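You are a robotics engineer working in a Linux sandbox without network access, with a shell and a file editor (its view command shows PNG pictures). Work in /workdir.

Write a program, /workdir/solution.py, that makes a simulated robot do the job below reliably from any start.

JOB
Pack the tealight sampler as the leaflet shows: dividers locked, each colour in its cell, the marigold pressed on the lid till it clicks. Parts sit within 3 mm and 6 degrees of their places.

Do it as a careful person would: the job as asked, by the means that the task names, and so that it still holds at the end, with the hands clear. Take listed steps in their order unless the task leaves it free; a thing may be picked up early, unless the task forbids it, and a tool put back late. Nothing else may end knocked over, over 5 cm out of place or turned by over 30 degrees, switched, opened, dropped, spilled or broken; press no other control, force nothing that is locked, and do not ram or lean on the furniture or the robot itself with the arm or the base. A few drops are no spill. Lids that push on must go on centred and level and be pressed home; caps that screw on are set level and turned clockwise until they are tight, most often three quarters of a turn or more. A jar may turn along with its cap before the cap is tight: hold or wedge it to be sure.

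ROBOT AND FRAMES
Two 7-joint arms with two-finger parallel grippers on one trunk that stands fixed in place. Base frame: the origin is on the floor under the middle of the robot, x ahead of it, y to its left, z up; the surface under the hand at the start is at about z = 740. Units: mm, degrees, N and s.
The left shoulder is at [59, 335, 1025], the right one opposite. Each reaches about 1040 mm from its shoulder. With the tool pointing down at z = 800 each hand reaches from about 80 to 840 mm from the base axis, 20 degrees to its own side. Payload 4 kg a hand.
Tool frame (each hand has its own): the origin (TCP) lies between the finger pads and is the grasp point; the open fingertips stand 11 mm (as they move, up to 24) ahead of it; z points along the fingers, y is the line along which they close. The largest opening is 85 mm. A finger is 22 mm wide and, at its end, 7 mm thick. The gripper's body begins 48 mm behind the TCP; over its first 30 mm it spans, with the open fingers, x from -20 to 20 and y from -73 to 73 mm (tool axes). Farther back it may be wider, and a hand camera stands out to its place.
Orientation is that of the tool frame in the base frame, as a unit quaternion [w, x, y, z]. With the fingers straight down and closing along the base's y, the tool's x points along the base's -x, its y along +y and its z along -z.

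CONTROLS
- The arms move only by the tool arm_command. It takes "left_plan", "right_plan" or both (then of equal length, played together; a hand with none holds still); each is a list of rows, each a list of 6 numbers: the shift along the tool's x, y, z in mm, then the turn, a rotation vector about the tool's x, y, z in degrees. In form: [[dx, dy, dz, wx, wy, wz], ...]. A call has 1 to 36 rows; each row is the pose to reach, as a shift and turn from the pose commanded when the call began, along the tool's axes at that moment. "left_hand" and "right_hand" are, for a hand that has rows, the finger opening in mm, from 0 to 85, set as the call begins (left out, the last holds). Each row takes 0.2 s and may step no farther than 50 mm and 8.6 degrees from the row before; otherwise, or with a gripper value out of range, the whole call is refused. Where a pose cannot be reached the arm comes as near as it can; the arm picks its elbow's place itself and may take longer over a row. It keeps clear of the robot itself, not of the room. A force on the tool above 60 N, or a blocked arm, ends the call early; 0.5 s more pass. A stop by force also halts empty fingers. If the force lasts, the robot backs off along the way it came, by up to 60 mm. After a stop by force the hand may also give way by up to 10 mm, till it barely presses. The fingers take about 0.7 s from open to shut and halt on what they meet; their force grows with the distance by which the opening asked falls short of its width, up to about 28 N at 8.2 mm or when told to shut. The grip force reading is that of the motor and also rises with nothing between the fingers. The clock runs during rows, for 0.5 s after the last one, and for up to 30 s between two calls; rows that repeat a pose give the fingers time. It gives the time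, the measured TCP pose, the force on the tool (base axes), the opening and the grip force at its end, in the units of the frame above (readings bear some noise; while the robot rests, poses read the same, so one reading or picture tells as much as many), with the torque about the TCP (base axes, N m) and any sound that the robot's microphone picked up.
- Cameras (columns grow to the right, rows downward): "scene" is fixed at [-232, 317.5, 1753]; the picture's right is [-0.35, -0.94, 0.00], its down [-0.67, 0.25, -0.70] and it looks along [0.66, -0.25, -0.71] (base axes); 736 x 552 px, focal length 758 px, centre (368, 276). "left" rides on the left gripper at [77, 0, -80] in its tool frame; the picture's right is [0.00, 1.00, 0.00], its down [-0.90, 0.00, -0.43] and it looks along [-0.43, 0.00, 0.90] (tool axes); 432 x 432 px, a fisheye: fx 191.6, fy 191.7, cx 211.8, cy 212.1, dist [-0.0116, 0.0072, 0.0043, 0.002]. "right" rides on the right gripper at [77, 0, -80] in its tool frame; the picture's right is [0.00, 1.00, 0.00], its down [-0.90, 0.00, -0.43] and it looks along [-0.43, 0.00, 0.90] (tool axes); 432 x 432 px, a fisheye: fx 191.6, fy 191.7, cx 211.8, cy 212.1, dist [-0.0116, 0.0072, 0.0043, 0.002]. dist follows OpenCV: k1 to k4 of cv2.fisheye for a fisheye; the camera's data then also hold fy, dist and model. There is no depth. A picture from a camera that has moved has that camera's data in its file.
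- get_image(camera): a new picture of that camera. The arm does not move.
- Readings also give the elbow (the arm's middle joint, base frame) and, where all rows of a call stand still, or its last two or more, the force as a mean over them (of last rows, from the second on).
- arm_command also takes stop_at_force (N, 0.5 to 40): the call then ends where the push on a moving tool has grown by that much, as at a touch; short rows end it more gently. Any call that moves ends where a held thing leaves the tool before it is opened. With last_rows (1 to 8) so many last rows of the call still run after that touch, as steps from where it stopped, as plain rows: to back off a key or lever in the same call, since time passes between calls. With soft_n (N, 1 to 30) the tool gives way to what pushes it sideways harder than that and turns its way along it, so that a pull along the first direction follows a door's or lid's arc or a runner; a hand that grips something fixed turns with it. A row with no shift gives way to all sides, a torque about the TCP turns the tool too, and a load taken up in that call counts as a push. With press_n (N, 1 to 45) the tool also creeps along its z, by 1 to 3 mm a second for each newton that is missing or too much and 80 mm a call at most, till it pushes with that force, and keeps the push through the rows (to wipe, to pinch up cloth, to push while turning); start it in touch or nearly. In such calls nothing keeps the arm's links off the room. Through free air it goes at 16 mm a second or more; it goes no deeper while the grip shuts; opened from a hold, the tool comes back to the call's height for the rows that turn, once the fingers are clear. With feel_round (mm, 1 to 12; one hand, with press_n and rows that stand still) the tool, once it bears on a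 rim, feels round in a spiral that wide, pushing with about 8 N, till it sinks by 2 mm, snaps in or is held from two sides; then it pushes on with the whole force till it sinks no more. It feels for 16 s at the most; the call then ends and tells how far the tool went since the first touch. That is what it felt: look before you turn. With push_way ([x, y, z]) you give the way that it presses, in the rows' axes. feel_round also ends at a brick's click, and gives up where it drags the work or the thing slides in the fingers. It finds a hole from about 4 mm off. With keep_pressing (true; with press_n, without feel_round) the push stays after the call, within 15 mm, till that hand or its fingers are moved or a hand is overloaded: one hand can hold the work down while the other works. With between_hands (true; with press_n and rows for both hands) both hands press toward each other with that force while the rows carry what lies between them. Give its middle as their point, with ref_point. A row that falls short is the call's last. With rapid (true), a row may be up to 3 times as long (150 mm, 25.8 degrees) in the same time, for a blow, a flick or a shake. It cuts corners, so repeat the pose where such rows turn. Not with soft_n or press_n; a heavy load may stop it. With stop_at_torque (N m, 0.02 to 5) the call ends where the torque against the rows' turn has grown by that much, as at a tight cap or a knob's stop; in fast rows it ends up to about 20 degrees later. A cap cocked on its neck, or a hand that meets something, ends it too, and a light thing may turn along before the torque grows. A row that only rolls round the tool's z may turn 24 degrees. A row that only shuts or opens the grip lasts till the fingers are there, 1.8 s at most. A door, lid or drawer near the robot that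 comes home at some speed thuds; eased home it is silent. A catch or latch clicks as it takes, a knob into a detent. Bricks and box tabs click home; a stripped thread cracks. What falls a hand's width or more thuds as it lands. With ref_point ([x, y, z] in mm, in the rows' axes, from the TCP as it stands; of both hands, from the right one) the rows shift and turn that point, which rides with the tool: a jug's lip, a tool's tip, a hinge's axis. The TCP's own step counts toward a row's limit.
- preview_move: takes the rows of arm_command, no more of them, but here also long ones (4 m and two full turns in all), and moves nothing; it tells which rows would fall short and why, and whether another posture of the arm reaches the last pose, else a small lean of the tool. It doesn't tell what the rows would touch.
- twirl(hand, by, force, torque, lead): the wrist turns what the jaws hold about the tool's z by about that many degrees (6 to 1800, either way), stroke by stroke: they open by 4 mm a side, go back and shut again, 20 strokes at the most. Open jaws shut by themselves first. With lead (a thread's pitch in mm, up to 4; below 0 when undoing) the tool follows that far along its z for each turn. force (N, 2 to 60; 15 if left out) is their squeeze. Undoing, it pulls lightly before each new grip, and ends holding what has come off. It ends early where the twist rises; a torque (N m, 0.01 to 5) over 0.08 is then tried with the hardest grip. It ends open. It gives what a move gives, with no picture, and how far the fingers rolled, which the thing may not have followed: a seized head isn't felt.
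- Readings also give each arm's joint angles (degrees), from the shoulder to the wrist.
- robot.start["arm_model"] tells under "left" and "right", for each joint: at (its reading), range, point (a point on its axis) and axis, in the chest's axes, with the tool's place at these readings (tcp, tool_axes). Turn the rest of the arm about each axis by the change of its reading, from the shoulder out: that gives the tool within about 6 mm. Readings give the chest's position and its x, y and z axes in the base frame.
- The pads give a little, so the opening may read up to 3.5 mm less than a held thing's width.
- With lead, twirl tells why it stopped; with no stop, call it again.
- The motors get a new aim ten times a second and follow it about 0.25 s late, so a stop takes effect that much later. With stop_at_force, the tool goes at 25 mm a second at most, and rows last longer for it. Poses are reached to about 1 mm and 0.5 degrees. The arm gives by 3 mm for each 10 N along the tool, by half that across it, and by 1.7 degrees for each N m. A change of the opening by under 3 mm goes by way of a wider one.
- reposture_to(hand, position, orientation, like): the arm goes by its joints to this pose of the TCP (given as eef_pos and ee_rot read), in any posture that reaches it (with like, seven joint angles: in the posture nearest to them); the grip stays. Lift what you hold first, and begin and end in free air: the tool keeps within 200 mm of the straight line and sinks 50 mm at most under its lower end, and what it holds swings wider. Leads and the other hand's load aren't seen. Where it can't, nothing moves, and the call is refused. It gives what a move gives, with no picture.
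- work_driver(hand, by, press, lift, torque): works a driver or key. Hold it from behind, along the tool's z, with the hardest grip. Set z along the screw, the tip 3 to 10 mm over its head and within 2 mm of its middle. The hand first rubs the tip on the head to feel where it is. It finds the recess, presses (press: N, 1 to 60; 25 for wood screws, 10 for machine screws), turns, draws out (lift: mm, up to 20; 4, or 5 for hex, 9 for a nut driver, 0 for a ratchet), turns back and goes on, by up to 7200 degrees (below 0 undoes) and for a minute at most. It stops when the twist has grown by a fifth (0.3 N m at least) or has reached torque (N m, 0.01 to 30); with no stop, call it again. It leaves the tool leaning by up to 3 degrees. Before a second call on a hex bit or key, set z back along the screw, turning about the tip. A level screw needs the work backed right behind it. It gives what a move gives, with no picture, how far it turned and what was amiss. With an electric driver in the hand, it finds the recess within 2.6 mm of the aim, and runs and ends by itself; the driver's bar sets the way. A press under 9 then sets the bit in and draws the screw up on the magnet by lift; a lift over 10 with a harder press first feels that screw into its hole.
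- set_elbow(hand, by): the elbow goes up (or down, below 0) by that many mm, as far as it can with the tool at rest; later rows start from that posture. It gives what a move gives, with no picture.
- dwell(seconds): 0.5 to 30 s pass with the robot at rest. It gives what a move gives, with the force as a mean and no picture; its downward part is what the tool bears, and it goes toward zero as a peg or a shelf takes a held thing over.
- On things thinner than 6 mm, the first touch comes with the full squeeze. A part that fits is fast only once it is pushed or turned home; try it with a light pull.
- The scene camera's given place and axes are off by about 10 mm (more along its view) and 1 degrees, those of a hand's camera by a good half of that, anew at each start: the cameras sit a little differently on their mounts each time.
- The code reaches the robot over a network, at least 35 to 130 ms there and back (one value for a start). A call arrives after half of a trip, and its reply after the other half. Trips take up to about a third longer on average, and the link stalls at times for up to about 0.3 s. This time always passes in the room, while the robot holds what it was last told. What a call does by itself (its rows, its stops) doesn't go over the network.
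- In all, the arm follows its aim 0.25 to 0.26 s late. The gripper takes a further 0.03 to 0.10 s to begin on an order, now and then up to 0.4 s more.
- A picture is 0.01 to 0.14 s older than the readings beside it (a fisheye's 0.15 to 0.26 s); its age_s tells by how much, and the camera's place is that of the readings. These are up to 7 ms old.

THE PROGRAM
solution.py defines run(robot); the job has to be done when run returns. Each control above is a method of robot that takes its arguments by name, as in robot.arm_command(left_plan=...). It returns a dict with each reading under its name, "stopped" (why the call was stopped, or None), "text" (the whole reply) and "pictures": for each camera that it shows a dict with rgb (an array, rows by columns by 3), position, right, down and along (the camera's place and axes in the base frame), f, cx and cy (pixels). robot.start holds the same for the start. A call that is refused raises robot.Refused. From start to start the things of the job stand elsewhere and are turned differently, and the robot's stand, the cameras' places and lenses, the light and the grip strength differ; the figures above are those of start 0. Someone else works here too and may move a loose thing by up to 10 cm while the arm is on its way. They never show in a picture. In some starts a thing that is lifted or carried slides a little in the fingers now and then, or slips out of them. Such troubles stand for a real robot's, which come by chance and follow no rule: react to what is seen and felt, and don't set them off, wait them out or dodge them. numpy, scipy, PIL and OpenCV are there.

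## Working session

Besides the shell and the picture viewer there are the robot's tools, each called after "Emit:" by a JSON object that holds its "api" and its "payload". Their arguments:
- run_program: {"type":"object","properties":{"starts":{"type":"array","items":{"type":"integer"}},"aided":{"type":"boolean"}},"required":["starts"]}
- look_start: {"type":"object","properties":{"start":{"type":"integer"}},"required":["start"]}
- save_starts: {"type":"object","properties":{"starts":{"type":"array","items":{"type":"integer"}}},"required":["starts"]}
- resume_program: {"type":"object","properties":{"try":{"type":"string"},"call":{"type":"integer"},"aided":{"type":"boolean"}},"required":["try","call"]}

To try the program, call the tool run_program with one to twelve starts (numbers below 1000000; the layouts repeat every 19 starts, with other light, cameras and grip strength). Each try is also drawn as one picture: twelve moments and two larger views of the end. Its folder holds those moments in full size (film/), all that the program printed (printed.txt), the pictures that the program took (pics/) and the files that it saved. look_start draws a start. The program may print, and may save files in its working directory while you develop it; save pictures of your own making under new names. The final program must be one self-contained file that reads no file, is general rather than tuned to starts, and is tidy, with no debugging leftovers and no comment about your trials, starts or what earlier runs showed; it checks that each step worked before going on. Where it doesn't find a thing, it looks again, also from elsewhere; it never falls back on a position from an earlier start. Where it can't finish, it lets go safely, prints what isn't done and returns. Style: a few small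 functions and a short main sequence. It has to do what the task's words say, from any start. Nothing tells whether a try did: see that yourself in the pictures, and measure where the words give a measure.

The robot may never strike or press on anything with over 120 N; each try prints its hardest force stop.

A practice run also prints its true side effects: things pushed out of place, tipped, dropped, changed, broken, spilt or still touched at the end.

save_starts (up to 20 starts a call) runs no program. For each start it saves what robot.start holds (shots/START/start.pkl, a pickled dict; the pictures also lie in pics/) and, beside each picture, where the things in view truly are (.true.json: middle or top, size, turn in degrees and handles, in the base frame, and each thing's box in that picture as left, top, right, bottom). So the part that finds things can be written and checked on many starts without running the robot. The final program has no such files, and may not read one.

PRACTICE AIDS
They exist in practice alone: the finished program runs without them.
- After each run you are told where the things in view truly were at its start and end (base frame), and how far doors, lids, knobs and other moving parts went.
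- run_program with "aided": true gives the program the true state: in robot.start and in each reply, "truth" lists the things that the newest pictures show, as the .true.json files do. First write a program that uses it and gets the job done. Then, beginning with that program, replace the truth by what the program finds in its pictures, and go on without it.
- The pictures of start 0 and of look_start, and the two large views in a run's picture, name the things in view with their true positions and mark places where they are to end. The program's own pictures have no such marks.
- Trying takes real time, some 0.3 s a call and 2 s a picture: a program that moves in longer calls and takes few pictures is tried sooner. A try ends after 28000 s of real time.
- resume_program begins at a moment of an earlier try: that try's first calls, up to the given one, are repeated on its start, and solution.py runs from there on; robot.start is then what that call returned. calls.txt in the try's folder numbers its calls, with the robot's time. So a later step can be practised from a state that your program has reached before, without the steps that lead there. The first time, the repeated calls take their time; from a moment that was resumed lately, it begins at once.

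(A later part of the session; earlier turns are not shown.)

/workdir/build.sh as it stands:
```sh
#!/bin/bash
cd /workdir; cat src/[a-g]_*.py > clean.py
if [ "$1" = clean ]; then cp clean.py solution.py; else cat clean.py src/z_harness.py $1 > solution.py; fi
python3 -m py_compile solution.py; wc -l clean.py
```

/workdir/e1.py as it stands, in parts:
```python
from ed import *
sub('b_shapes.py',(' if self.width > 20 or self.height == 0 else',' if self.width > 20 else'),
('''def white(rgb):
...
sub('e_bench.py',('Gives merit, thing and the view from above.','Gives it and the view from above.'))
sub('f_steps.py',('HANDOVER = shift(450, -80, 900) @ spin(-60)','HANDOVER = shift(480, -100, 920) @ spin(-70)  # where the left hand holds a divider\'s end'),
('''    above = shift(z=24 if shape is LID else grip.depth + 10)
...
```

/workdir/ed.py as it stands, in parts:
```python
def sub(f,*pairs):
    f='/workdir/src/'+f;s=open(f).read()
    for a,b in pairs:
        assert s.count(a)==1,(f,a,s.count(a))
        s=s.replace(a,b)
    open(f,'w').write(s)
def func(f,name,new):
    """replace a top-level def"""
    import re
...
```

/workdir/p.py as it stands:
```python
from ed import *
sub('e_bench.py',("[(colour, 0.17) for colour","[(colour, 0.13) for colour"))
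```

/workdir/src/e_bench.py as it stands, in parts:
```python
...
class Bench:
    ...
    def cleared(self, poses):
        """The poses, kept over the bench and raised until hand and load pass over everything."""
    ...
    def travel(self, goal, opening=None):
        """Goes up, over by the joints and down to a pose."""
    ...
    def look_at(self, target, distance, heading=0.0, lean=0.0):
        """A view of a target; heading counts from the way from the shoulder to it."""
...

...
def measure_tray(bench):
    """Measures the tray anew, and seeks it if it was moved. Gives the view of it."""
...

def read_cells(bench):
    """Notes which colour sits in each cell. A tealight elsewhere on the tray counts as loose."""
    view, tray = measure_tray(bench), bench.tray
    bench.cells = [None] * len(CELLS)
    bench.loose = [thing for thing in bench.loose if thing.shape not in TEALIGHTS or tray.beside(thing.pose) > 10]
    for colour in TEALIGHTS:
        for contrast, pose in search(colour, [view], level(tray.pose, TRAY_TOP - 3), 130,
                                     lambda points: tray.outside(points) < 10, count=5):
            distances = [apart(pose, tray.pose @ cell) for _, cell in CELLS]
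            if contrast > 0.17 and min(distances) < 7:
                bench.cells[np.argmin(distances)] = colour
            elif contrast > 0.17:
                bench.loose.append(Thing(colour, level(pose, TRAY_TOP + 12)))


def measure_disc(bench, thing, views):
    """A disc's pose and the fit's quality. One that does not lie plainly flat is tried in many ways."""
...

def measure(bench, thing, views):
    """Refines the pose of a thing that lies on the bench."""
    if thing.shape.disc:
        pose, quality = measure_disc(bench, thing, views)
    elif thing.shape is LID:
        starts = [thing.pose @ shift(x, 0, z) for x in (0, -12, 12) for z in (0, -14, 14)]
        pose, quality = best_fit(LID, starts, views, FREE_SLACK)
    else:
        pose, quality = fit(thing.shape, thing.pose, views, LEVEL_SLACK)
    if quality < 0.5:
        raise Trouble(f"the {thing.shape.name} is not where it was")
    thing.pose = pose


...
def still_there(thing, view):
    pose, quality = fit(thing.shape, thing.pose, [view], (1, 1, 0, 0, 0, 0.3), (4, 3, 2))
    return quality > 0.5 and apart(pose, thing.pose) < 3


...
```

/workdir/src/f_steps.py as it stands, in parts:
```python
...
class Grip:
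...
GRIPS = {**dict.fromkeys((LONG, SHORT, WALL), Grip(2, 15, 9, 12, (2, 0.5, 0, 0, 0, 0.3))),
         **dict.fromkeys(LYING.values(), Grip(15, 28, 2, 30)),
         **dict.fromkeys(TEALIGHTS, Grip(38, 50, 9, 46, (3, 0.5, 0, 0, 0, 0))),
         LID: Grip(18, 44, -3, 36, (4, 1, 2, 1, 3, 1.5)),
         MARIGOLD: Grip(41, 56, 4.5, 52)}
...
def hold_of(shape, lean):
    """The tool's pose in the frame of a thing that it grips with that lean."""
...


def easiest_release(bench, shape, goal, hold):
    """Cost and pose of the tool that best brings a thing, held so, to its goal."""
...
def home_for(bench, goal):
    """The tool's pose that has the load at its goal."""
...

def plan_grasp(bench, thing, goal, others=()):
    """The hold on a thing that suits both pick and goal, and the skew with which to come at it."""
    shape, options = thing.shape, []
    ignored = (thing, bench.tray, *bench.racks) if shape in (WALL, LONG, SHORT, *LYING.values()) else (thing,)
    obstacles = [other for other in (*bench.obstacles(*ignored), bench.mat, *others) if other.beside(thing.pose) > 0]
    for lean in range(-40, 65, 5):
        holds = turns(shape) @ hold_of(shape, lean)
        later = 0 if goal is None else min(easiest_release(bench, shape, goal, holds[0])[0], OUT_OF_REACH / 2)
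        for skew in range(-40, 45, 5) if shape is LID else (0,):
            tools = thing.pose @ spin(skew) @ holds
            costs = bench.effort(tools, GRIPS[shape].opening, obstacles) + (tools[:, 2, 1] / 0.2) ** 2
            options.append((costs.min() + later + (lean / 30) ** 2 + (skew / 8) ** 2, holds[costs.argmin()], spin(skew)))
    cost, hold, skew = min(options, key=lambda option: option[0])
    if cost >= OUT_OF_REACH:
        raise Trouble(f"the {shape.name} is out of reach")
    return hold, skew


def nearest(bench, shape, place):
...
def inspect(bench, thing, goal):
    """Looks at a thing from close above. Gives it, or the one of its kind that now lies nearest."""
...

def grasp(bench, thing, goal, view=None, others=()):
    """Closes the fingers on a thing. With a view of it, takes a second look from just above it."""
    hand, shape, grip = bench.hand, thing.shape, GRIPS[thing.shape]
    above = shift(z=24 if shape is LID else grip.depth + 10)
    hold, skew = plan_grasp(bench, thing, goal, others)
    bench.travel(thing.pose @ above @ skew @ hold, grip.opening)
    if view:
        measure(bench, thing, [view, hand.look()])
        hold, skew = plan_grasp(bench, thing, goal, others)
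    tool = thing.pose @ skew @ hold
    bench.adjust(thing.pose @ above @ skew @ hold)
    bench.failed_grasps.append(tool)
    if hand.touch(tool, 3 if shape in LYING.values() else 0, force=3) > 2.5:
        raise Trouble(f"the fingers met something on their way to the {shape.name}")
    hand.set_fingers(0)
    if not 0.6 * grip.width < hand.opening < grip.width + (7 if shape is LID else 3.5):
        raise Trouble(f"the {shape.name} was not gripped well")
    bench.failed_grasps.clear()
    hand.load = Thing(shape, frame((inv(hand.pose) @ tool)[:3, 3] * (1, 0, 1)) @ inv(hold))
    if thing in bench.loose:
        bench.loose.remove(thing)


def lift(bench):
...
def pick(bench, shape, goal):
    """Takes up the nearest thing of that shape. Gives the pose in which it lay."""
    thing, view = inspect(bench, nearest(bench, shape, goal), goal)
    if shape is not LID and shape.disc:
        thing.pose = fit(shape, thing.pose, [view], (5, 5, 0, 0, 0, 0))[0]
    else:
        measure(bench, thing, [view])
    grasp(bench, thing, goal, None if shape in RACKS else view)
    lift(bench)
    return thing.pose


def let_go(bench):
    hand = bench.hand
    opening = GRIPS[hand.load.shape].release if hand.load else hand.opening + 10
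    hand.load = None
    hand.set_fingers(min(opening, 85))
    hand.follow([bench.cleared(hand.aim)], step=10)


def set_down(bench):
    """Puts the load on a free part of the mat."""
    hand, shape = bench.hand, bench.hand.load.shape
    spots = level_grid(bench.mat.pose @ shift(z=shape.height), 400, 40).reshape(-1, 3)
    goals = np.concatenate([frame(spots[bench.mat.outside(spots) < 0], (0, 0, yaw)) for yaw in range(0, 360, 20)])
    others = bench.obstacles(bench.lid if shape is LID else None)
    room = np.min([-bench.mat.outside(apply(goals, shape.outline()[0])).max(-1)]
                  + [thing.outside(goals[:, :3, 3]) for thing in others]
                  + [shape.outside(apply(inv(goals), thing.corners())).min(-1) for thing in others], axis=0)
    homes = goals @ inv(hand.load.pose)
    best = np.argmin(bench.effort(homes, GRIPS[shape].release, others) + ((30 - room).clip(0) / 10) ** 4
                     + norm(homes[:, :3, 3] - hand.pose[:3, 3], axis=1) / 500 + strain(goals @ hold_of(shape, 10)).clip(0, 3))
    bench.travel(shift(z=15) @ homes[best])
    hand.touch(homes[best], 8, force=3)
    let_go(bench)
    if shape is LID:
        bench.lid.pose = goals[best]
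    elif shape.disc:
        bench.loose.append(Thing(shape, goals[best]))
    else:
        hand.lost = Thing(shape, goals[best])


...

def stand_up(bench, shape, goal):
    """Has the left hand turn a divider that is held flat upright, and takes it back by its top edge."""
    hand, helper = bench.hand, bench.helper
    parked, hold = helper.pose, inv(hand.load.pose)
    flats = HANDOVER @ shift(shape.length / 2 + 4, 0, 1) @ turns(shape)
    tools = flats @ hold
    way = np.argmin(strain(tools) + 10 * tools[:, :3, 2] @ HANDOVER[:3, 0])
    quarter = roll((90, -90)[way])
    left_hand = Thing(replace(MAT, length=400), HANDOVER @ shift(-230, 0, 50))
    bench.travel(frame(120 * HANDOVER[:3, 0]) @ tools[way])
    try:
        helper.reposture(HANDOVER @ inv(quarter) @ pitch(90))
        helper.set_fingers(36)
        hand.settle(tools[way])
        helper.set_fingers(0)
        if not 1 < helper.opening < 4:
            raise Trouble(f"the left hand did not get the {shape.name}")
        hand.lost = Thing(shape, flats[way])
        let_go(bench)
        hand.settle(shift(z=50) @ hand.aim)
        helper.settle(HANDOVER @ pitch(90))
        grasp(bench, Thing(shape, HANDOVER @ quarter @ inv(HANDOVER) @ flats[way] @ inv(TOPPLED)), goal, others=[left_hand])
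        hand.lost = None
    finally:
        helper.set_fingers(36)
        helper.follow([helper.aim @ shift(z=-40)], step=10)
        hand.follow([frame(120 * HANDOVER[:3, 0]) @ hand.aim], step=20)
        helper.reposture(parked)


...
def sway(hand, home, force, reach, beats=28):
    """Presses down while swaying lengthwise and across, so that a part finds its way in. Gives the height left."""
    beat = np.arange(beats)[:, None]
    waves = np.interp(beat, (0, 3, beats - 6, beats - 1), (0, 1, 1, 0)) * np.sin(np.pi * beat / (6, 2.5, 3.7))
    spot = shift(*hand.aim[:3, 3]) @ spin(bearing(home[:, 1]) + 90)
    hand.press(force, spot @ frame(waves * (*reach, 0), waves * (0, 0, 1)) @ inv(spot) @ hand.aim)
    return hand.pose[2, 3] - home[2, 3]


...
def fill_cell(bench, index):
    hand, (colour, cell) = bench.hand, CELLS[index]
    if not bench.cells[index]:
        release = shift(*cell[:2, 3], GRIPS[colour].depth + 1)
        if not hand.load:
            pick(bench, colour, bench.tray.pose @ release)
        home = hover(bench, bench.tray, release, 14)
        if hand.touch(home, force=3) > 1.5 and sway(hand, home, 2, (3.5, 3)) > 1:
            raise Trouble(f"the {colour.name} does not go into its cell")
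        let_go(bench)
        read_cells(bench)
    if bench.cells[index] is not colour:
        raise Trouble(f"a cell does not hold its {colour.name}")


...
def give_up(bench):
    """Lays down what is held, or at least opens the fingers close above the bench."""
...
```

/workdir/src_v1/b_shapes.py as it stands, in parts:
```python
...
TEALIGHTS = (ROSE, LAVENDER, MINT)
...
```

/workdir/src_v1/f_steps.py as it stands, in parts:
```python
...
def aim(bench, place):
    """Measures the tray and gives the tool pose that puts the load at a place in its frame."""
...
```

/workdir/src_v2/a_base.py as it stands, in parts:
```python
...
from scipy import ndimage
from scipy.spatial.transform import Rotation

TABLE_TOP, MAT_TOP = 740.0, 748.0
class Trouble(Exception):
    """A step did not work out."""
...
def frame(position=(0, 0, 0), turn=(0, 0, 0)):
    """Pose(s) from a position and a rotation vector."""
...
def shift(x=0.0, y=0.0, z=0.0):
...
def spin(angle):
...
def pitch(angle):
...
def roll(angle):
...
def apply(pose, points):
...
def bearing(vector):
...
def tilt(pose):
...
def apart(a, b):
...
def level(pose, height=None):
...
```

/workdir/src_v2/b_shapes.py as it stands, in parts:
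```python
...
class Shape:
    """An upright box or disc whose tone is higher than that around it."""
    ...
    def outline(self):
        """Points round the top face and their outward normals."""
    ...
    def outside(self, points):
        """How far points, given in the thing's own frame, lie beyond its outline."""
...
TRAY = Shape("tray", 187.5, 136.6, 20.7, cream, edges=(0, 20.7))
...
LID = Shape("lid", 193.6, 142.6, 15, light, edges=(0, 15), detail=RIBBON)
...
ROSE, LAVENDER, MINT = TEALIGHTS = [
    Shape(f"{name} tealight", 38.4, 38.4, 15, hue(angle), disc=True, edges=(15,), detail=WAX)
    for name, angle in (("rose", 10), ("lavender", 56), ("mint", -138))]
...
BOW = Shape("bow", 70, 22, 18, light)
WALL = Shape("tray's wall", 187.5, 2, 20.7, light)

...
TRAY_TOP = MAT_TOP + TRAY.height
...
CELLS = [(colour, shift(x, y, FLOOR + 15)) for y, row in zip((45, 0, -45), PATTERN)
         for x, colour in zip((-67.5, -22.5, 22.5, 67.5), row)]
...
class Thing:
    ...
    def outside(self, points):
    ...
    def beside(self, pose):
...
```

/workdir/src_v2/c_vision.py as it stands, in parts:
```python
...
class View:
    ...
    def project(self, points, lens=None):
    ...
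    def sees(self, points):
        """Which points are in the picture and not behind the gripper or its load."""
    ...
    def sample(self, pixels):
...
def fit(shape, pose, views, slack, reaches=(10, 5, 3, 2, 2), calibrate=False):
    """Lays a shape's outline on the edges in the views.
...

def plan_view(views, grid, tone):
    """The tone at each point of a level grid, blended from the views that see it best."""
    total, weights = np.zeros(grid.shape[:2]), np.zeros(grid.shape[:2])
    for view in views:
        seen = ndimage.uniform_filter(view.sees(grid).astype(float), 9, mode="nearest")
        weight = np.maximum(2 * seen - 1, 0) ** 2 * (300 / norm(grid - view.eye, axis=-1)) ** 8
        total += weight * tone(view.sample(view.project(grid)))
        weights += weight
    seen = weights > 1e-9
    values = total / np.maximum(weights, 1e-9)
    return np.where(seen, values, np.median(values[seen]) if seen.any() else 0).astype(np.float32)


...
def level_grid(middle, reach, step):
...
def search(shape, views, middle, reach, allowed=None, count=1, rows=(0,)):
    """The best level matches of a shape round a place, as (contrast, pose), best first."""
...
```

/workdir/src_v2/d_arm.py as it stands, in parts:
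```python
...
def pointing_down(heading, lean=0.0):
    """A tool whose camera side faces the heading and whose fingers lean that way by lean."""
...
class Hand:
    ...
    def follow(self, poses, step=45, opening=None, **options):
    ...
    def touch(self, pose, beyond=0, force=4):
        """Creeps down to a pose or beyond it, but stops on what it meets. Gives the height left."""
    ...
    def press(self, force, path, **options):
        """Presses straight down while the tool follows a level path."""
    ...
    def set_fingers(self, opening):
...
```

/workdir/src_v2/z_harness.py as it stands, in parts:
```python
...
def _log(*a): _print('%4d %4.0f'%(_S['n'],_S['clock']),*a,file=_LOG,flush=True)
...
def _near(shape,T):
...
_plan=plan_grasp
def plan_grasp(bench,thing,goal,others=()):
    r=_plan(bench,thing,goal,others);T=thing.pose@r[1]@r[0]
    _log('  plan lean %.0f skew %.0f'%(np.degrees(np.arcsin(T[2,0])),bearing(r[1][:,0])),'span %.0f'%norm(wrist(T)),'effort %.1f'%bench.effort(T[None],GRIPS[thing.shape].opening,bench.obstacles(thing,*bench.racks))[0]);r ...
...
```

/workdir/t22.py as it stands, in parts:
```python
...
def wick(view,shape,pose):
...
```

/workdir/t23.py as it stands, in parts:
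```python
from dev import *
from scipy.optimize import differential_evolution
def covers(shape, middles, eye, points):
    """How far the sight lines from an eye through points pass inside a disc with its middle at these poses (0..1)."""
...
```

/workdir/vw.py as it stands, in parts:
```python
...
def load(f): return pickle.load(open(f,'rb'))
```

```bash
cd /workdir; python3 - <<'E'
from ed import *
sub('a_base.py',("from scipy.spatial.transform","from scipy.optimize import differential_evolution\nfrom scipy.spatial.transform"))
sub('b_shapes.py',
("""WALL = Shape(""","""TUMBLED = Shape("tumbled tealight", 38.4, 38.4, 15, light, disc=True)
WALL = Shape("""))
sub('c_vision.py',
("""def plan_view(views, grid, tone):""",
'''def hidden_by(shape, middles, eye, points):
    """How far, from 0 to 1, the sight lines from an eye to points pass through a disc with these middles."""
    start, rays = apply(inv(middles), eye[None]), (points - eye) @ middles[..., :3, :3]
    faces = [(side * shape.height / 2 - start[..., 2]) / rays[..., 2] for side in (-1, 1)]
    closest = -(start * rays)[..., :2].sum(-1) / (rays[..., :2] ** 2).sum(-1)
    share = np.clip(closest, np.minimum(*faces), np.maximum(*faces))
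    return np.clip(0.5 - shape.outside(start + share[..., None] * rays), 0, 1)


def fit_blots(shape, near, views, others):
    """Lays a disc, turned any way, over the blots of its colour. Gives its middle and how well it agrees."""
    grid = level_grid(near, 45, 1.8)
    points = grid.reshape(-1, 3)
    blots = [np.clip(shape.tone(view.sample(view.project(grid))).ravel() / 0.12 - 1, -1, 1) * view.sees(points)
             * np.prod([1 - hidden_by(shape, other.middle(), view.eye, points) for other in others], axis=0) for view in views]

    def middles(values):
        return frame(near[:3, 3] + values[:3].T) @ spin(values[3]) @ pitch(values[4])

    def mismatch(values):
        return -sum(hidden_by(shape, middles(values), view.eye, points) @ blot for view, blot in zip(views, blots))

    best = differential_evolution(mismatch, [(-15, 15), (-15, 15), (-25, 18), (-20, 200), (-100, 100)], seed=0,
                                  popsize=10, maxiter=60, tol=0.004, polish=False, vectorized=True, updating="deferred")
    return middles(best.x), -best.fun / sum(hidden_by(shape, middles(best.x), view.eye, points).sum() for view in views)


def shows_wick(shape, face, view):
    """Whether a pale mark stands out from the colour in the middle of a tealight's face."""
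    tone = ndimage.gaussian_filter(shape.tone(view.sample(view.project(apply(face, level_grid(np.eye(4), 12, 0.5))))), 1)
    return (ndimage.grey_closing(tone, 11) - tone)[12:-12, 12:-12].max() > 0.1 * max(np.median(tone), 0.2)


def plan_view(views, grid, tone):'''))
func('e_bench.py','read_cells','''
def read_cells(bench):
    """Notes which colour sits in each cell. A tealight that lies otherwise on the tray counts as loose."""
    view, tray = measure_tray(bench), bench.tray
    expected, bench.cells = bench.cells, [None] * len(CELLS)
    bench.loose = [thing for thing in bench.loose if thing.shape not in TEALIGHTS or tray.beside(thing.pose) > 10]
    for colour in TEALIGHTS:
        matches = search(colour, [view], level(tray.pose, TRAY_TOP - 3), 130, lambda points: tray.outside(points) < 10, count=5)
        for pose in [pose for contrast, pose in matches if contrast > 0.17]:
            index = np.argmin([apart(pose, tray.pose @ cell) for _, cell in CELLS])
            place = tray.pose @ CELLS[index][1]
            if apart(pose, place) < 7 and (expected[index] is colour or fit(colour, place, [view], (3, 3, 0, 0, 0, 0))[1] > 0.65):
                bench.cells[index] = colour
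            else:
                bench.loose.append(Thing(colour, level(pose, TRAY_TOP + 12)))
''')
sub('e_bench.py',
("return quality > 0.5 and apart(pose, thing.pose) < 3","return quality > 0.5 and apart(pose, thing.pose) < 1.6"),
("""def measure(bench, thing, views):""",
'''def measure_tumbled(bench, thing):
    """The middle of a tealight that may lie any way round, with z towards its wick."""
    shape, near = thing.shape, level(thing.pose, TRAY_TOP)
    others = [other for other in bench.loose if other.shape is shape and other is not thing]
    others += [Thing(shape, bench.tray.pose @ cell) for colour, (_, cell) in zip(bench.cells, CELLS) if colour is shape]
    views = [bench.look_at(near @ spin(way) @ shift(70), 140) for way in (0, 90, 180, 270)]
    middle, quality = fit_blots(shape, near, views, others)
    if quality < 0.4:
        raise Trouble(f"the {shape.name} is not where it was")
    outward = middle[:3, 3] - bench.tray.pose[:3, 3]
    if middle[:3, 2] @ (outward / norm(outward) + (0, 0, 3)) < 0:
        middle = middle @ roll(180)
    view = bench.look_at(level(middle @ shift(z=100), middle[2, 3]), 120)
    return middle if shows_wick(shape, middle @ shift(z=shape.height / 2), view) else middle @ roll(180)


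def measure(bench, thing, views):'''))
sub('f_steps.py',
("""         LID: Grip(18""","""         TUMBLED: Grip(38, 52, 0, 48),
         LID: Grip(18"""),
('''def plan_grasp(bench, thing, goal, others=()):
    """The hold on a thing that suits both pick and goal, and the skew with which to come at it."""''',
'''def plan_grasp(bench, thing, goal, others=(), misfit=lambda tools: 0):
    """The hold on a thing that suits both pick and goal, and the skew with which to come at it."""'''),
("+ (tools[:, 2, 1] / 0.2) ** 2\n","+ (tools[:, 2, 1] / 0.2) ** 2 + misfit(tools)\n"),
("def grasp(bench, thing, goal, view=None, others=()):","def grasp(bench, thing, goal, view=None, **wishes):"),
("""    hold, skew = plan_grasp(bench, thing, goal, others)
    bench.travel""","""    hold, skew = plan_grasp(bench, thing, goal, **wishes)
    bench.travel"""),
("""        hold, skew = plan_grasp(bench, thing, goal, others)
""","""        hold, skew = plan_grasp(bench, thing, goal, **wishes)
"""),
("""    if shape is not LID and shape.disc:
""","""    if shape.disc:
"""),
('''def stand_up(bench, shape, goal):''',
'''def turn_up(bench, thing, middle):
    """Grips a tumbled tealight across its round side and sets it down tipped as far towards wick up as the wrist allows."""
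    def tipping(tools):
        axis = middle[:3, 2] @ tools[..., :3, :3]
        needed = np.degrees(np.arctan2(axis[..., 0], -axis[..., 2]))
        lean = np.clip(needed, -35, 55)
        return lean, ((needed - lean) / 25) ** 2 + (axis[..., 1] / 0.1) ** 2

    hand, ground = bench.hand, TRAY_TOP + 0.5 if bench.tray.beside(middle) < 12 else TABLE_TOP
    bench.loose.remove(thing)
    grasp(bench, Thing(TUMBLED, level(middle, max(middle[2, 3] - 4, ground))), None, misfit=lambda tools: tipping(tools)[1])
    hold = pointing_down(0, tipping(hand.pose)[0])
    hand.load = Thing(thing.shape, frame((inv(hand.pose) @ middle)[:3, 3] * (1, 0, 1)) @ inv(hold) @ shift(z=-3))
    lift(bench)
    set_down(bench)


def take_tealight(bench, colour, goal):
    """Takes up the nearest tealight of a colour, after turning it wick up if it has tumbled."""
    for _ in range(5):
        thing, view = inspect(bench, nearest(bench, colour, goal), goal)
        thing.pose, quality = fit(colour, thing.pose, [view], (5, 5, 0, 0, 0, 0))
        on_tray = bench.tray.beside(thing.pose) < 17
        if on_tray or quality < 0.55 or not shows_wick(colour, thing.pose, view):
            middle = measure_tumbled(bench, thing)
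            if on_tray or tilt(middle) > 32:
                turn_up(bench, thing, middle)
                continue
            thing.pose = middle @ shift(z=colour.height / 2)
        grasp(bench, thing, goal, view)
        return lift(bench)
    raise Trouble(f"the {colour.name} does not come to lie wick up")


def stand_up(bench, shape, goal):'''),
("""            pick(bench, colour, bench.tray.pose @ release)""","""            take_tealight(bench, colour, bench.tray.pose @ release)"""),
("""        let_go(bench)
        read_cells(bench)
""","""        let_go(bench)
        bench.cells[index] = colour
        read_cells(bench)
"""),
("""    hand.press(force, spot @ frame(waves * (*reach, 0), waves * (0, 0, 1)) @ inv(spot) @ hand.aim)
    return""","""    path = spot @ frame(waves * (*reach, 0), waves * (0, 0, 1)) @ inv(spot) @ hand.aim
    for _ in range(2):
        hand.press(force, shift(z=hand.aim[2, 3] - spot[2, 3]) @ path)
        if hand.pose[2, 3] - home[2, 3] < 2:
            break
    return"""),
)
sub('z_harness.py',("""def plan_grasp(bench,thing,goal,others=()):
    r=_plan(bench,thing,goal,others)""","""def plan_grasp(bench,thing,goal,**k):
    r=_plan(bench,thing,goal,**k)"""))
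open('/workdir/src/z_harness.py','a').write('''_mt=measure_tumbled
def measure_tumbled(bench,thing):
    M=_mt(bench,thing);_log('NOTE tumbled',thing.shape.name,M[:3,3].round(),'tilt %.0f way %.0f'%(tilt(M),bearing(M[:,2])),_near(thing.shape,M@shift(z=7.5)));return M
_fb=fit_blots
def fit_blots(shape,near,views,others):
    M,q=_fb(shape,near,views,others);_S['fits'].append(dict(who='blots',shape=shape.name,pose=near,views=[v.n for v in views],out=M,q=q,others=[o.pose for o in others]));_log('  blots q %.2f'%q);return M,q
_tt=take_tealight
def take_tealight(bench,shape,place):
    _log('PICK',shape.name);return _tt(bench,shape,place)
''')
E
./build.sh; grep -n "def sway" -A14 src/f_steps.py
```

```text
1422 clean.py
250:def sway(hand, home, force, reach, beats=28):
251-    """Presses down while swaying lengthwise and across, so that a part finds its way in. Gives the height left."""
252-    beat = np.arange(beats)[:, None]
253-    waves = np.interp(beat, (0, 3, beats - 6, beats - 1), (0, 1, 1, 0)) * np.sin(np.pi * beat / (6, 2.5, 3.7))
254-    spot = shift(*hand.aim[:3, 3]) @ spin(bearing(home[:, 1]) + 90)
255-    path = spot @ frame(waves * (*reach, 0), waves * (0, 0, 1)) @ inv(spot) @ hand.aim
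256-    for _ in range(2):
257-        hand.press(force, shift(z=hand.aim[2, 3] - spot[2, 3]) @ path)
258-        if hand.pose[2, 3] - home[2, 3] < 2:
259-            break
260-    return hand.pose[2, 3] - home[2, 3]
261-
262-
263-def push_home(bench, shape, slot):
264-    """Pushes on a divider's middle with a fingertip until its top is felt at the right height."""
```

```bash
cd /workdir; cat > x8.py <<'E'
_hover=hover;_done=set()
def hover(bench,base,place,height):
    hand=bench.hand;key=place.tobytes()
    if key not in _done and hand.load.shape in TEALIGHTS:
        _done.add(key);u=rng.random();shape=hand.load.shape
        if u<0.5:
            P,N=TRAY.outline();i=rng.integers(len(P));spot=P[i]+N[i]*rng.uniform(-12,16)
            if u<0.15: spot=np.array([rng.uniform(-85,85),rng.uniform(-60,60),0])
            b=bench.cleared(home_for(bench,base.pose@shift(*spot)));d=spin(rng.uniform(0,360))[:3,0]*rng.uniform(0,25)
            bench.travel(bench.cleared(frame(-d)@b));load=hand.load;hand.load=None
            hand.follow([bench.cleared(frame(d)@b)]*2,step=20,opening=GRIPS[load.shape].release+4)
            hand.lost=Thing(load.shape,hand.pose@load.pose)
            raise Trouble('injected drop %s at %s'%(load.shape.name,spot[:2].round()))
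        if u<0.66:
            set_down(bench);t=bench.loose[-1];t,view=inspect(bench,t,None);t.pose=fit(shape,t.pose,[view],(5,5,0,0,0,0))[0]
            turn_up(bench,t,t.middle()@roll(180))
            if u<0.58:
                t,view=inspect(bench,bench.loose[-1],None);turn_up(bench,t,measure_tumbled(bench,t)@roll(180))
            raise Trouble('injected turn %s %.2f'%(shape.name,u))
    return _hover(bench,base,place,height)
_run0=_run
def _run(robot):
    global rng
    rng=np.random.default_rng(int(abs(robot.start['right_eef_pos'][0]*1000+robot.start['right_eef_pos'][2]*10+robot.start['right_force'][0]*1e4)))
    _run0(robot)
_p2=persist
def persist(step,bench,*a):
    if step is close_lid:
        hand=bench.hand;place=bench.tray.pose@CELLS[5][1]
        tool=easiest_release(bench,ROSE,place,shift(z=9)@hold_of(ROSE,0))[1]
        bench.travel(shift(z=20)@tool,0);_log('NOTE wick touch',hand.touch(tool,5,force=2))
        hand.follow([shift(z=20)@tool]*2,opening=22);hand.touch(shift(z=2.5)@tool,0,force=2);hand.set_fingers(0);_log('NOTE wick gap',hand.opening);hand.set_fingers(20)
        raise Trouble('end of experiment')
    try: _p2(step,bench,*a)
    except Trouble:
        if step is not fill_cell: raise
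        _log('SKIP cell',a[0]);give_up(bench)
E
./build.sh x8.py
```

```text
1422 clean.py
```

Emit:
{"api": "run_program", "payload": {"starts": [57,40,42,51,39,52,53,56], "aided": true}}

```text
start 57: the program ran to its end; ended at 1564 s after 816 calls; force stops 0; side effects: none; picture: runs/030_start57/film.png
truly, at the start (base frame, mm): sampler tray middle [710.0, -68.0, 758.0], turned -45.0 degrees; long divider middle [590.0, -188.0, 760.0], turned -45.0 degrees; long divider middle [618.0, -160.0, 760.0], turned -45.0 degrees; short divider middle [737.0, -286.0, 760.0], turned 45.0 degrees; short divider middle [767.0, -315.0, 760.0], turned 45.0 degrees; short divider middle [796.0, -345.0, 760.0], turned 45.0 degrees; rose tealight middle [410.0, -4.0, 756.0], turned -66.0 degrees; lavender tealight middle [535.0, -48.0, 756.0], turned -146.0 degrees; mint tealight middle [467.0, 140.0, 756.0], turned 38.0 degrees; rose tealight middle [563.0, 48.0, 756.0], turned 8.0 degrees; lavender tealight middle [315.0, -2.0, 754.0], turned -95.0 degrees; mint tealight middle [411.0, -102.0, 754.0], turned -122.0 degrees; mint tealight middle [551.0, 156.0, 756.0], turned -67.0 degrees; lavender tealight middle [608.0, 224.0, 754.0], turned 94.0 degrees; rose tealight middle [528.0, 278.0, 756.0], turned 44.0 degrees; mint tealight middle [659.0, 113.0, 756.0], turned 149.0 degrees
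truly, at the end (base frame, mm): sampler tray middle [715.0, -81.0, 758.0], turned -47.0 degrees; long divider middle [731.0, -65.0, 759.0], turned -47.0 degrees; long divider middle [698.0, -96.0, 759.0], turned -47.0 degrees; short divider middle [714.0, -81.0, 759.0], turned 43.0 degrees; short divider middle [746.0, -114.0, 759.0], turned 43.0 degrees; short divider middle [684.0, -47.0, 759.0], turned 43.0 degrees; rose tealight middle [636.0, -64.0, 759.0], turned -37.0 degrees; lavender tealight middle [698.0, -126.0, 759.0], turned 163.0 degrees; mint tealight middle [763.0, -67.0, 759.0], turned 39.0 degrees; rose tealight middle [728.0, -159.0, 759.0], turned 4.0 degrees; lavender tealight middle [733.0, -34.0, 759.0], turned 66.0 degrees; mint tealight middle [728.0, -96.0, 759.0], turned -46.0 degrees; mint tealight middle [701.0, -64.0, 759.0], turned -61.0 degrees; lavender tealight middle [762.0, -132.0, 759.0], turned 101.0 degrees; rose tealight middle [793.0, -99.0, 759.0], turned 65.0 degrees; mint tealight middle [667.0, -95.0, 759.0], turned 149.0 degrees

start 40: the program ran to its end; ended at 2246 s after 1119 calls; force stops 0; side effects: none; picture: runs/030_start40/film.png
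truly, at the start (base frame, mm): sampler tray middle [454.0, -450.0, 758.0], turned -90.0 degrees; long divider middle [284.0, -450.0, 760.0], turned -90.0 degrees; long divider middle [324.0, -450.0, 760.0], turned -90.0 degrees; short divider middle [319.0, -623.0, 760.0], turned 0.0 degrees; short divider middle [319.0, -665.0, 760.0], turned 0.0 degrees; short divider middle [319.0, -707.0, 760.0], turned 0.0 degrees; rose tealight middle [577.0, -196.0, 756.0], turned 118.0 degrees; lavender tealight middle [488.0, -261.0, 756.0], turned 69.0 degrees; mint tealight middle [441.0, -166.0, 756.0], turned 102.0 degrees; rose tealight middle [217.0, -344.0, 753.0], turned -141.0 degrees; lavender tealight middle [518.0, -87.0, 756.0], turned -70.0 degrees; mint tealight middle [293.0, -94.0, 756.0], turned 86.0 degrees; mint tealight middle [225.0, -142.0, 756.0], turned -23.0 degrees; lavender tealight middle [325.0, -296.0, 756.0], turned 97.0 degrees; rose tealight middle [326.0, -233.0, 756.0], turned 24.0 degrees; mint tealight middle [232.0, -416.0, 756.0], turned 123.0 degrees
truly, at the end (base frame, mm): sampler tray middle [454.0, -450.0, 758.0], turned -92.0 degrees; long divider middle [476.0, -450.0, 759.0], turned -92.0 degrees; long divider middle [432.0, -449.0, 759.0], turned -92.0 degrees; short divider middle [454.0, -450.0, 759.0], turned -1.0 degrees; short divider middle [453.0, -495.0, 759.0], turned -2.0 degrees; short divider middle [456.0, -405.0, 759.0], turned -1.0 degrees; rose tealight middle [407.0, -391.0, 787.0], turned -56.0 degrees; lavender tealight middle [408.0, -472.0, 759.0], turned 67.0 degrees; mint tealight middle [452.0, -471.0, 759.0], turned 99.0 degrees; rose tealight middle [407.0, -518.0, 759.0], turned -160.0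 degrees; lavender tealight middle [456.0, -385.0, 759.0], turned -74.0 degrees; mint tealight middle [293.0, -94.0, 756.0], turned 86.0 degrees; mint tealight middle [457.0, -427.0, 759.0], turned -25.0 degrees; lavender tealight middle [499.0, -472.0, 759.0], turned 110.0 degrees; rose tealight middle [412.0, -381.0, 759.0], turned 18.0 degrees; mint tealight middle [411.0, -426.0, 759.0], turned 94.0 degrees

start 42: the program ran to its end; ended at 1526 s after 771 calls; force stops 0; side effects: none; picture: runs/030_start42/film.png
truly, at the start (base frame, mm): sampler tray middle [550.0, -429.0, 758.0], turned -94.0 degrees; long divider middle [384.0, -400.0, 760.0], turned -90.0 degrees; long divider middle [424.0, -400.0, 760.0], turned -90.0 degrees; short divider middle [419.0, -573.0, 760.0], turned 0.0 degrees; short divider middle [419.0, -615.0, 760.0], turned 0.0 degrees; short divider middle [419.0, -657.0, 760.0], turned 0.0 degrees; rose tealight middle [603.0, -236.0, 756.0], turned -56.0 degrees; lavender tealight middle [686.0, -108.0, 754.0], turned 30.0 degrees; mint tealight middle [447.0, -13.0, 756.0], turned 115.0 degrees; rose tealight middle [324.0, -133.0, 755.0], turned -179.0 degrees; lavender tealight middle [506.0, -93.0, 756.0], turned 105.0 degrees; mint tealight middle [324.0, -202.0, 755.0], turned 46.0 degrees; mint tealight middle [621.0, -154.0, 756.0], turned -161.0 degrees; lavender tealight middle [515.0, 0.0, 754.0], turned -67.0 degrees; rose tealight middle [349.0, -16.0, 756.0], turned 114.0 degrees; mint tealight middle [323.0, -347.0, 755.0], turned 4.0 degrees
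truly, at the end (base frame, mm): sampler tray middle [547.0, -429.0, 758.0], turned -95.0 degrees; long divider middle [569.0, -431.0, 759.0], turned -95.0 degrees; long divider middle [524.0, -427.0, 759.0], turned -95.0 degrees; short divider middle [547.0, -429.0, 759.0], turned -5.0 degrees; short divider middle [543.0, -474.0, 759.0], turned -5.0 degrees; short divider middle [551.0, -384.0, 759.0], turned -5.0 degrees; rose tealight middle [499.0, -492.0, 759.0], turned -124.0 degrees; lavender tealight middle [542.0, -494.0, 759.0], turned 52.0 degrees; mint tealight middle [447.0, -13.0, 756.0], turned 115.0 degrees; rose tealight middle [585.0, -501.0, 759.0], turned 128.0 degrees; lavender tealight middle [550.0, -405.0, 759.0], turned 103.0 degrees; mint tealight middle [589.0, -454.0, 759.0], turned -103.0 degrees; mint tealight middle [544.0, -453.0, 759.0], turned -160.0 degrees; lavender tealight middle [552.0, -363.0, 759.0], turned -41.0 degrees; rose tealight middle [597.0, -364.0, 759.0], turned 109.0 degrees; mint tealight middle [506.0, -402.0, 759.0], turned 11.0 degrees

start 51: the program ran to its end; ended at 1530 s after 793 calls; force stops 0; side effects: none; picture: runs/030_start51/film.png
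truly, at the start (base frame, mm): sampler tray middle [479.0, -499.0, 758.0], turned 4.0 degrees; long divider middle [280.0, -450.0, 760.0], turned -90.0 degrees; long divider middle [320.0, -450.0, 760.0], turned -90.0 degrees; short divider middle [314.0, -623.0, 760.0], turned 0.0 degrees; short divider middle [314.0, -665.0, 760.0], turned 0.0 degrees; short divider middle [313.0, -707.0, 760.0], turned 0.0 degrees; rose tealight middle [379.0, -100.0, 756.0], turned -169.0 degrees; lavender tealight middle [513.0, -379.0, 756.0], turned 168.0 degrees; mint tealight middle [446.0, -63.0, 756.0], turned 90.0 degrees; rose tealight middle [428.0, -168.0, 756.0], turned 171.0 degrees; lavender tealight middle [506.0, -219.0, 756.0], turned -147.0 degrees; mint tealight middle [223.0, -148.0, 755.0], turned -148.0 degrees; mint tealight middle [529.0, -71.0, 756.0], turned -17.0 degrees; lavender tealight middle [380.0, -339.0, 756.0], turned 68.0 degrees; rose tealight middle [271.0, -84.0, 756.0], turned 27.0 degrees; mint tealight middle [304.0, -578.0, 756.0], turned 163.0 degrees
truly, at the end (base frame, mm): sampler tray middle [477.0, -495.0, 758.0], turned 4.0 degrees; long divider middle [479.0, -518.0, 759.0], turned 4.0 degrees; long divider middle [476.0, -473.0, 759.0], turned 4.0 degrees; short divider middle [477.0, -495.0, 759.0], turned -86.0 degrees; short divider middle [433.0, -498.0, 759.0], turned -86.0 degrees; short divider middle [523.0, -492.0, 759.0], turned -85.0 degrees; rose tealight middle [453.0, -454.0, 759.0], turned -165.0 degrees; lavender tealight middle [409.0, -498.0, 759.0], turned 177.0 degrees; mint tealight middle [459.0, -542.0, 759.0], turned 93.0 degrees; rose tealight middle [542.0, -445.0, 759.0], turned -163.0 degrees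; lavender tealight middle [502.0, -537.0, 759.0], turned -119.0 degrees; mint tealight middle [454.0, -500.0, 759.0], turned -156.0 degrees; mint tealight middle [500.0, -494.0, 759.0], turned -11.0 degrees; lavender tealight middle [545.0, -489.0, 759.0], turned -107.0 degrees; rose tealight middle [415.0, -543.0, 759.0], turned 34.0 degrees; mint tealight middle [496.0, -448.0, 759.0], turned -145.0 degrees

start 39: the program ran to its end; ended at 1749 s after 929 calls; force stops 0; side effects: none; picture: runs/030_start39/film.png
truly, at the start (base frame, mm): sampler tray middle [484.0, -515.0, 758.0], turned 78.0 degrees; long divider middle [284.0, -450.0, 760.0], turned -90.0 degrees; long divider middle [324.0, -450.0, 760.0], turned -90.0 degrees; short divider middle [319.0, -623.0, 760.0], turned 0.0 degrees; short divider middle [319.0, -665.0, 760.0], turned 0.0 degrees; short divider middle [319.0, -707.0, 760.0], turned 0.0 degrees; rose tealight middle [221.0, -421.0, 754.0], turned -142.0 degrees; lavender tealight middle [518.0, -287.0, 756.0], turned -94.0 degrees; mint tealight middle [585.0, -182.0, 755.0], turned -119.0 degrees; rose tealight middle [223.0, -85.0, 755.0], turned 26.0 degrees; lavender tealight middle [346.0, -77.0, 756.0], turned 60.0 degrees; mint tealight middle [585.0, -107.0, 755.0], turned -120.0 degrees; mint tealight middle [299.0, -162.0, 756.0], turned 147.0 degrees; lavender tealight middle [465.0, -64.0, 756.0], turned -21.0 degrees; rose tealight middle [379.0, -306.0, 756.0], turned 1.0 degrees; mint tealight middle [244.0, -579.0, 756.0], turned 154.0 degrees
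truly, at the end (base frame, mm): sampler tray middle [482.0, -512.0, 758.0], turned 77.0 degrees; long divider middle [504.0, -516.0, 759.0], turned -103.0 degrees; long divider middle [461.0, -507.0, 759.0], turned -103.0 degrees; short divider middle [482.0, -512.0, 759.0], turned -13.0 degrees; short divider middle [472.0, -556.0, 759.0], turned -13.0 degrees; short divider middle [492.0, -468.0, 759.0], turned -13.0 degrees; rose tealight middle [425.0, -567.0, 759.0], turned -41.0 degrees; lavender tealight middle [432.0, -523.0, 759.0], turned -139.0 degrees; mint tealight middle [477.0, -536.0, 759.0], turned -85.0 degrees; rose tealight middle [541.0, -457.0, 759.0], turned -41.0 degrees; lavender tealight middle [532.0, -500.0, 759.0], turned 17.0 degrees; mint tealight middle [522.0, -542.0, 759.0], turned -168.0 degrees; mint tealight middle [487.0, -491.0, 759.0], turned 128.0 degrees; lavender tealight middle [497.0, -446.0, 759.0], turned 23.0 degrees; rose tealight middle [454.0, -437.0, 759.0], turned -1.0 degrees; mint tealight middle [443.0, -480.0, 759.0], turned 99.0 degrees

start 52: the program ran to its end; ended at 1440 s after 725 calls; force stops 0; side effects: none; picture: runs/030_start52/film.png
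truly, at the start (base frame, mm): sampler tray middle [466.0, -478.0, 758.0], turned 66.0 degrees; long divider middle [284.0, -450.0, 760.0], turned -90.0 degrees; long divider middle [324.0, -450.0, 760.0], turned -90.0 degrees; short divider middle [319.0, -623.0, 760.0], turned 0.0 degrees; short divider middle [319.0, -665.0, 760.0], turned 0.0 degrees; short divider middle [319.0, -707.0, 760.0], turned 0.0 degrees; rose tealight middle [530.0, -220.0, 756.0], turned -79.0 degrees; lavender tealight middle [591.0, -120.0, 753.0], turned 11.0 degrees; mint tealight middle [590.0, -192.0, 753.0], turned -81.0 degrees; rose tealight middle [529.0, -165.0, 756.0], turned 178.0 degrees; lavender tealight middle [354.0, -191.0, 756.0], turned 142.0 degrees; mint tealight middle [430.0, -238.0, 756.0], turned -75.0 degrees; mint tealight middle [287.0, -83.0, 756.0], turned -177.0 degrees; lavender tealight middle [224.0, -533.0, 755.0], turned -18.0 degrees; rose tealight middle [230.0, -294.0, 756.0], turned -128.0 degrees; mint tealight middle [462.0, -94.0, 756.0], turned -43.0 degrees
truly, at the end (base frame, mm): sampler tray middle [469.0, -428.0, 758.0], turned 65.0 degrees; long divider middle [490.0, -437.0, 759.0], turned -115.0 degrees; long divider middle [449.0, -419.0, 759.0], turned -115.0 degrees; short divider middle [469.0, -428.0, 759.0], turned -25.0 degrees; short divider middle [451.0, -469.0, 759.0], turned -25.0 degrees; short divider middle [489.0, -387.0, 759.0], turned -24.0 degrees; rose tealight middle [402.0, -470.0, 759.0], turned -69.0 degrees; lavender tealight middle [497.0, -368.0, 759.0], turned -15.0 degrees; mint tealight middle [460.0, -449.0, 759.0], turned -62.0 degrees; rose tealight middle [459.0, -347.0, 759.0], turned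 -172.0 degrees; lavender tealight middle [441.0, -489.0, 759.0], turned 149.0 degrees; mint tealight middle [438.0, -388.0, 759.0], turned -77.0 degrees; mint tealight middle [500.0, -467.0, 759.0], turned 175.0 degrees; lavender tealight middle [421.0, -430.0, 759.0], turned -16.0 degrees; rose tealight middle [521.0, -426.0, 759.0], turned -127.0 degrees; mint tealight middle [480.0, -407.0, 759.0], turned -34.0 degrees

start 53: the program ran to its end; ended at 1571 s after 754 calls; force stops 0; side effects: none; picture: runs/030_start53/film.png
truly, at the start (base frame, mm): sampler tray middle [509.0, -433.0, 758.0], turned 7.0 degrees; long divider middle [334.0, -450.0, 760.0], turned -90.0 degrees; long divider middle [374.0, -450.0, 760.0], turned -90.0 degrees; short divider middle [369.0, -623.0, 760.0], turned 0.0 degrees; short divider middle [369.0, -665.0, 760.0], turned 0.0 degrees; short divider middle [369.0, -707.0, 760.0], turned 0.0 degrees; rose tealight middle [638.0, -174.0, 754.0], turned 75.0 degrees; lavender tealight middle [322.0, -53.0, 754.0], turned 77.0 degrees; mint tealight middle [551.0, -143.0, 756.0], turned 67.0 degrees; rose tealight middle [477.0, -54.0, 755.0], turned 167.0 degrees; lavender tealight middle [409.0, -150.0, 756.0], turned -119.0 degrees; mint tealight middle [570.0, -69.0, 756.0], turned 101.0 degrees; mint tealight middle [343.0, -220.0, 756.0], turned -153.0 degrees; lavender tealight middle [388.0, -89.0, 756.0], turned -166.0 degrees; rose tealight middle [272.0, -144.0, 754.0], turned -169.0 degrees; mint tealight middle [295.0, -283.0, 756.0], turned -2.0 degrees
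truly, at the end (base frame, mm): sampler tray middle [504.0, -432.0, 758.0], turned 8.0 degrees; long divider middle [507.0, -455.0, 759.0], turned 8.0 degrees; long divider middle [500.0, -410.0, 759.0], turned -172.0 degrees; short divider middle [503.0, -432.0, 759.0], turned -82.0 degrees; short divider middle [459.0, -438.0, 759.0], turned -82.0 degrees; short divider middle [548.0, -426.0, 759.0], turned -81.0 degrees; rose tealight middle [561.0, -379.0, 759.0], turned 72.0 degrees; lavender tealight middle [531.0, -473.0, 759.0], turned 47.0 degrees; mint tealight middle [520.0, -384.0, 759.0], turned 68.0 degrees; rose tealight middle [576.0, -469.0, 759.0], turned 137.0 degrees; lavender tealight middle [437.0, -441.0, 759.0], turned -2.0 degrees; mint tealight middle [488.0, -480.0, 759.0], turned 35.0 degrees; mint tealight middle [482.0, -438.0, 759.0], turned -162.0 degrees; lavender tealight middle [571.0, -421.0, 759.0], turned 139.0 degrees; rose tealight middle [443.0, -486.0, 759.0], turned -176.0 degrees; mint tealight middle [528.0, -428.0, 759.0], turned 2.0 degrees

start 56: the program ran to its end; ended at 1472 s after 701 calls; force stops 0; side effects: none; picture: runs/030_start56/film.png
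truly, at the start (base frame, mm): sampler tray middle [490.0, -477.0, 758.0], turned 97.0 degrees; long divider middle [334.0, -450.0, 760.0], turned -90.0 degrees; long divider middle [374.0, -450.0, 760.0], turned -90.0 degrees; short divider middle [369.0, -623.0, 760.0], turned 0.0 degrees; short divider middle [369.0, -665.0, 760.0], turned 0.0 degrees; short divider middle [369.0, -707.0, 760.0], turned 0.0 degrees; rose tealight middle [583.0, -253.0, 756.0], turned 72.0 degrees; lavender tealight middle [626.0, -85.0, 756.0], turned -91.0 degrees; mint tealight middle [580.0, -152.0, 756.0], turned 94.0 degrees; rose tealight middle [480.0, -312.0, 756.0], turned 79.0 degrees; lavender tealight middle [644.0, -157.0, 753.0], turned 125.0 degrees; mint tealight middle [271.0, -284.0, 754.0], turned 67.0 degrees; mint tealight middle [494.0, -241.0, 756.0], turned -100.0 degrees; lavender tealight middle [275.0, -155.0, 756.0], turned 140.0 degrees; rose tealight middle [346.0, -172.0, 756.0], turned 125.0 degrees; mint tealight middle [513.0, -182.0, 756.0], turned -178.0 degrees
truly, at the end (base frame, mm): sampler tray middle [488.0, -479.0, 758.0], turned 95.0 degrees; long divider middle [510.0, -476.0, 759.0], turned -85.0 degrees; long divider middle [465.0, -481.0, 759.0], turned -85.0 degrees; short divider middle [488.0, -478.0, 759.0], turned 6.0 degrees; short divider middle [498.0, -535.0, 775.0], turned 27.0 degrees; short divider middle [484.0, -433.0, 759.0], turned 5.0 degrees; rose tealight middle [437.0, -413.0, 759.0], turned 78.0 degrees; lavender tealight middle [483.0, -412.0, 759.0], turned -133.0 degrees; mint tealight middle [580.0, -152.0, 756.0], turned 94.0 degrees; rose tealight middle [451.0, -551.0, 759.0], turned 75.0 degrees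; lavender tealight middle [494.0, -548.0, 759.0], turned 82.0 degrees; mint tealight middle [535.0, -494.0, 765.0], turned 108.0 degrees; mint tealight middle [443.0, -461.0, 759.0], turned -102.0 degrees; lavender tealight middle [443.0, -503.0, 759.0], turned 138.0 degrees; rose tealight middle [539.0, -545.0, 759.0], turned 109.0 degrees; mint tealight middle [513.0, -182.0, 756.0], turned -178.0 degrees
```

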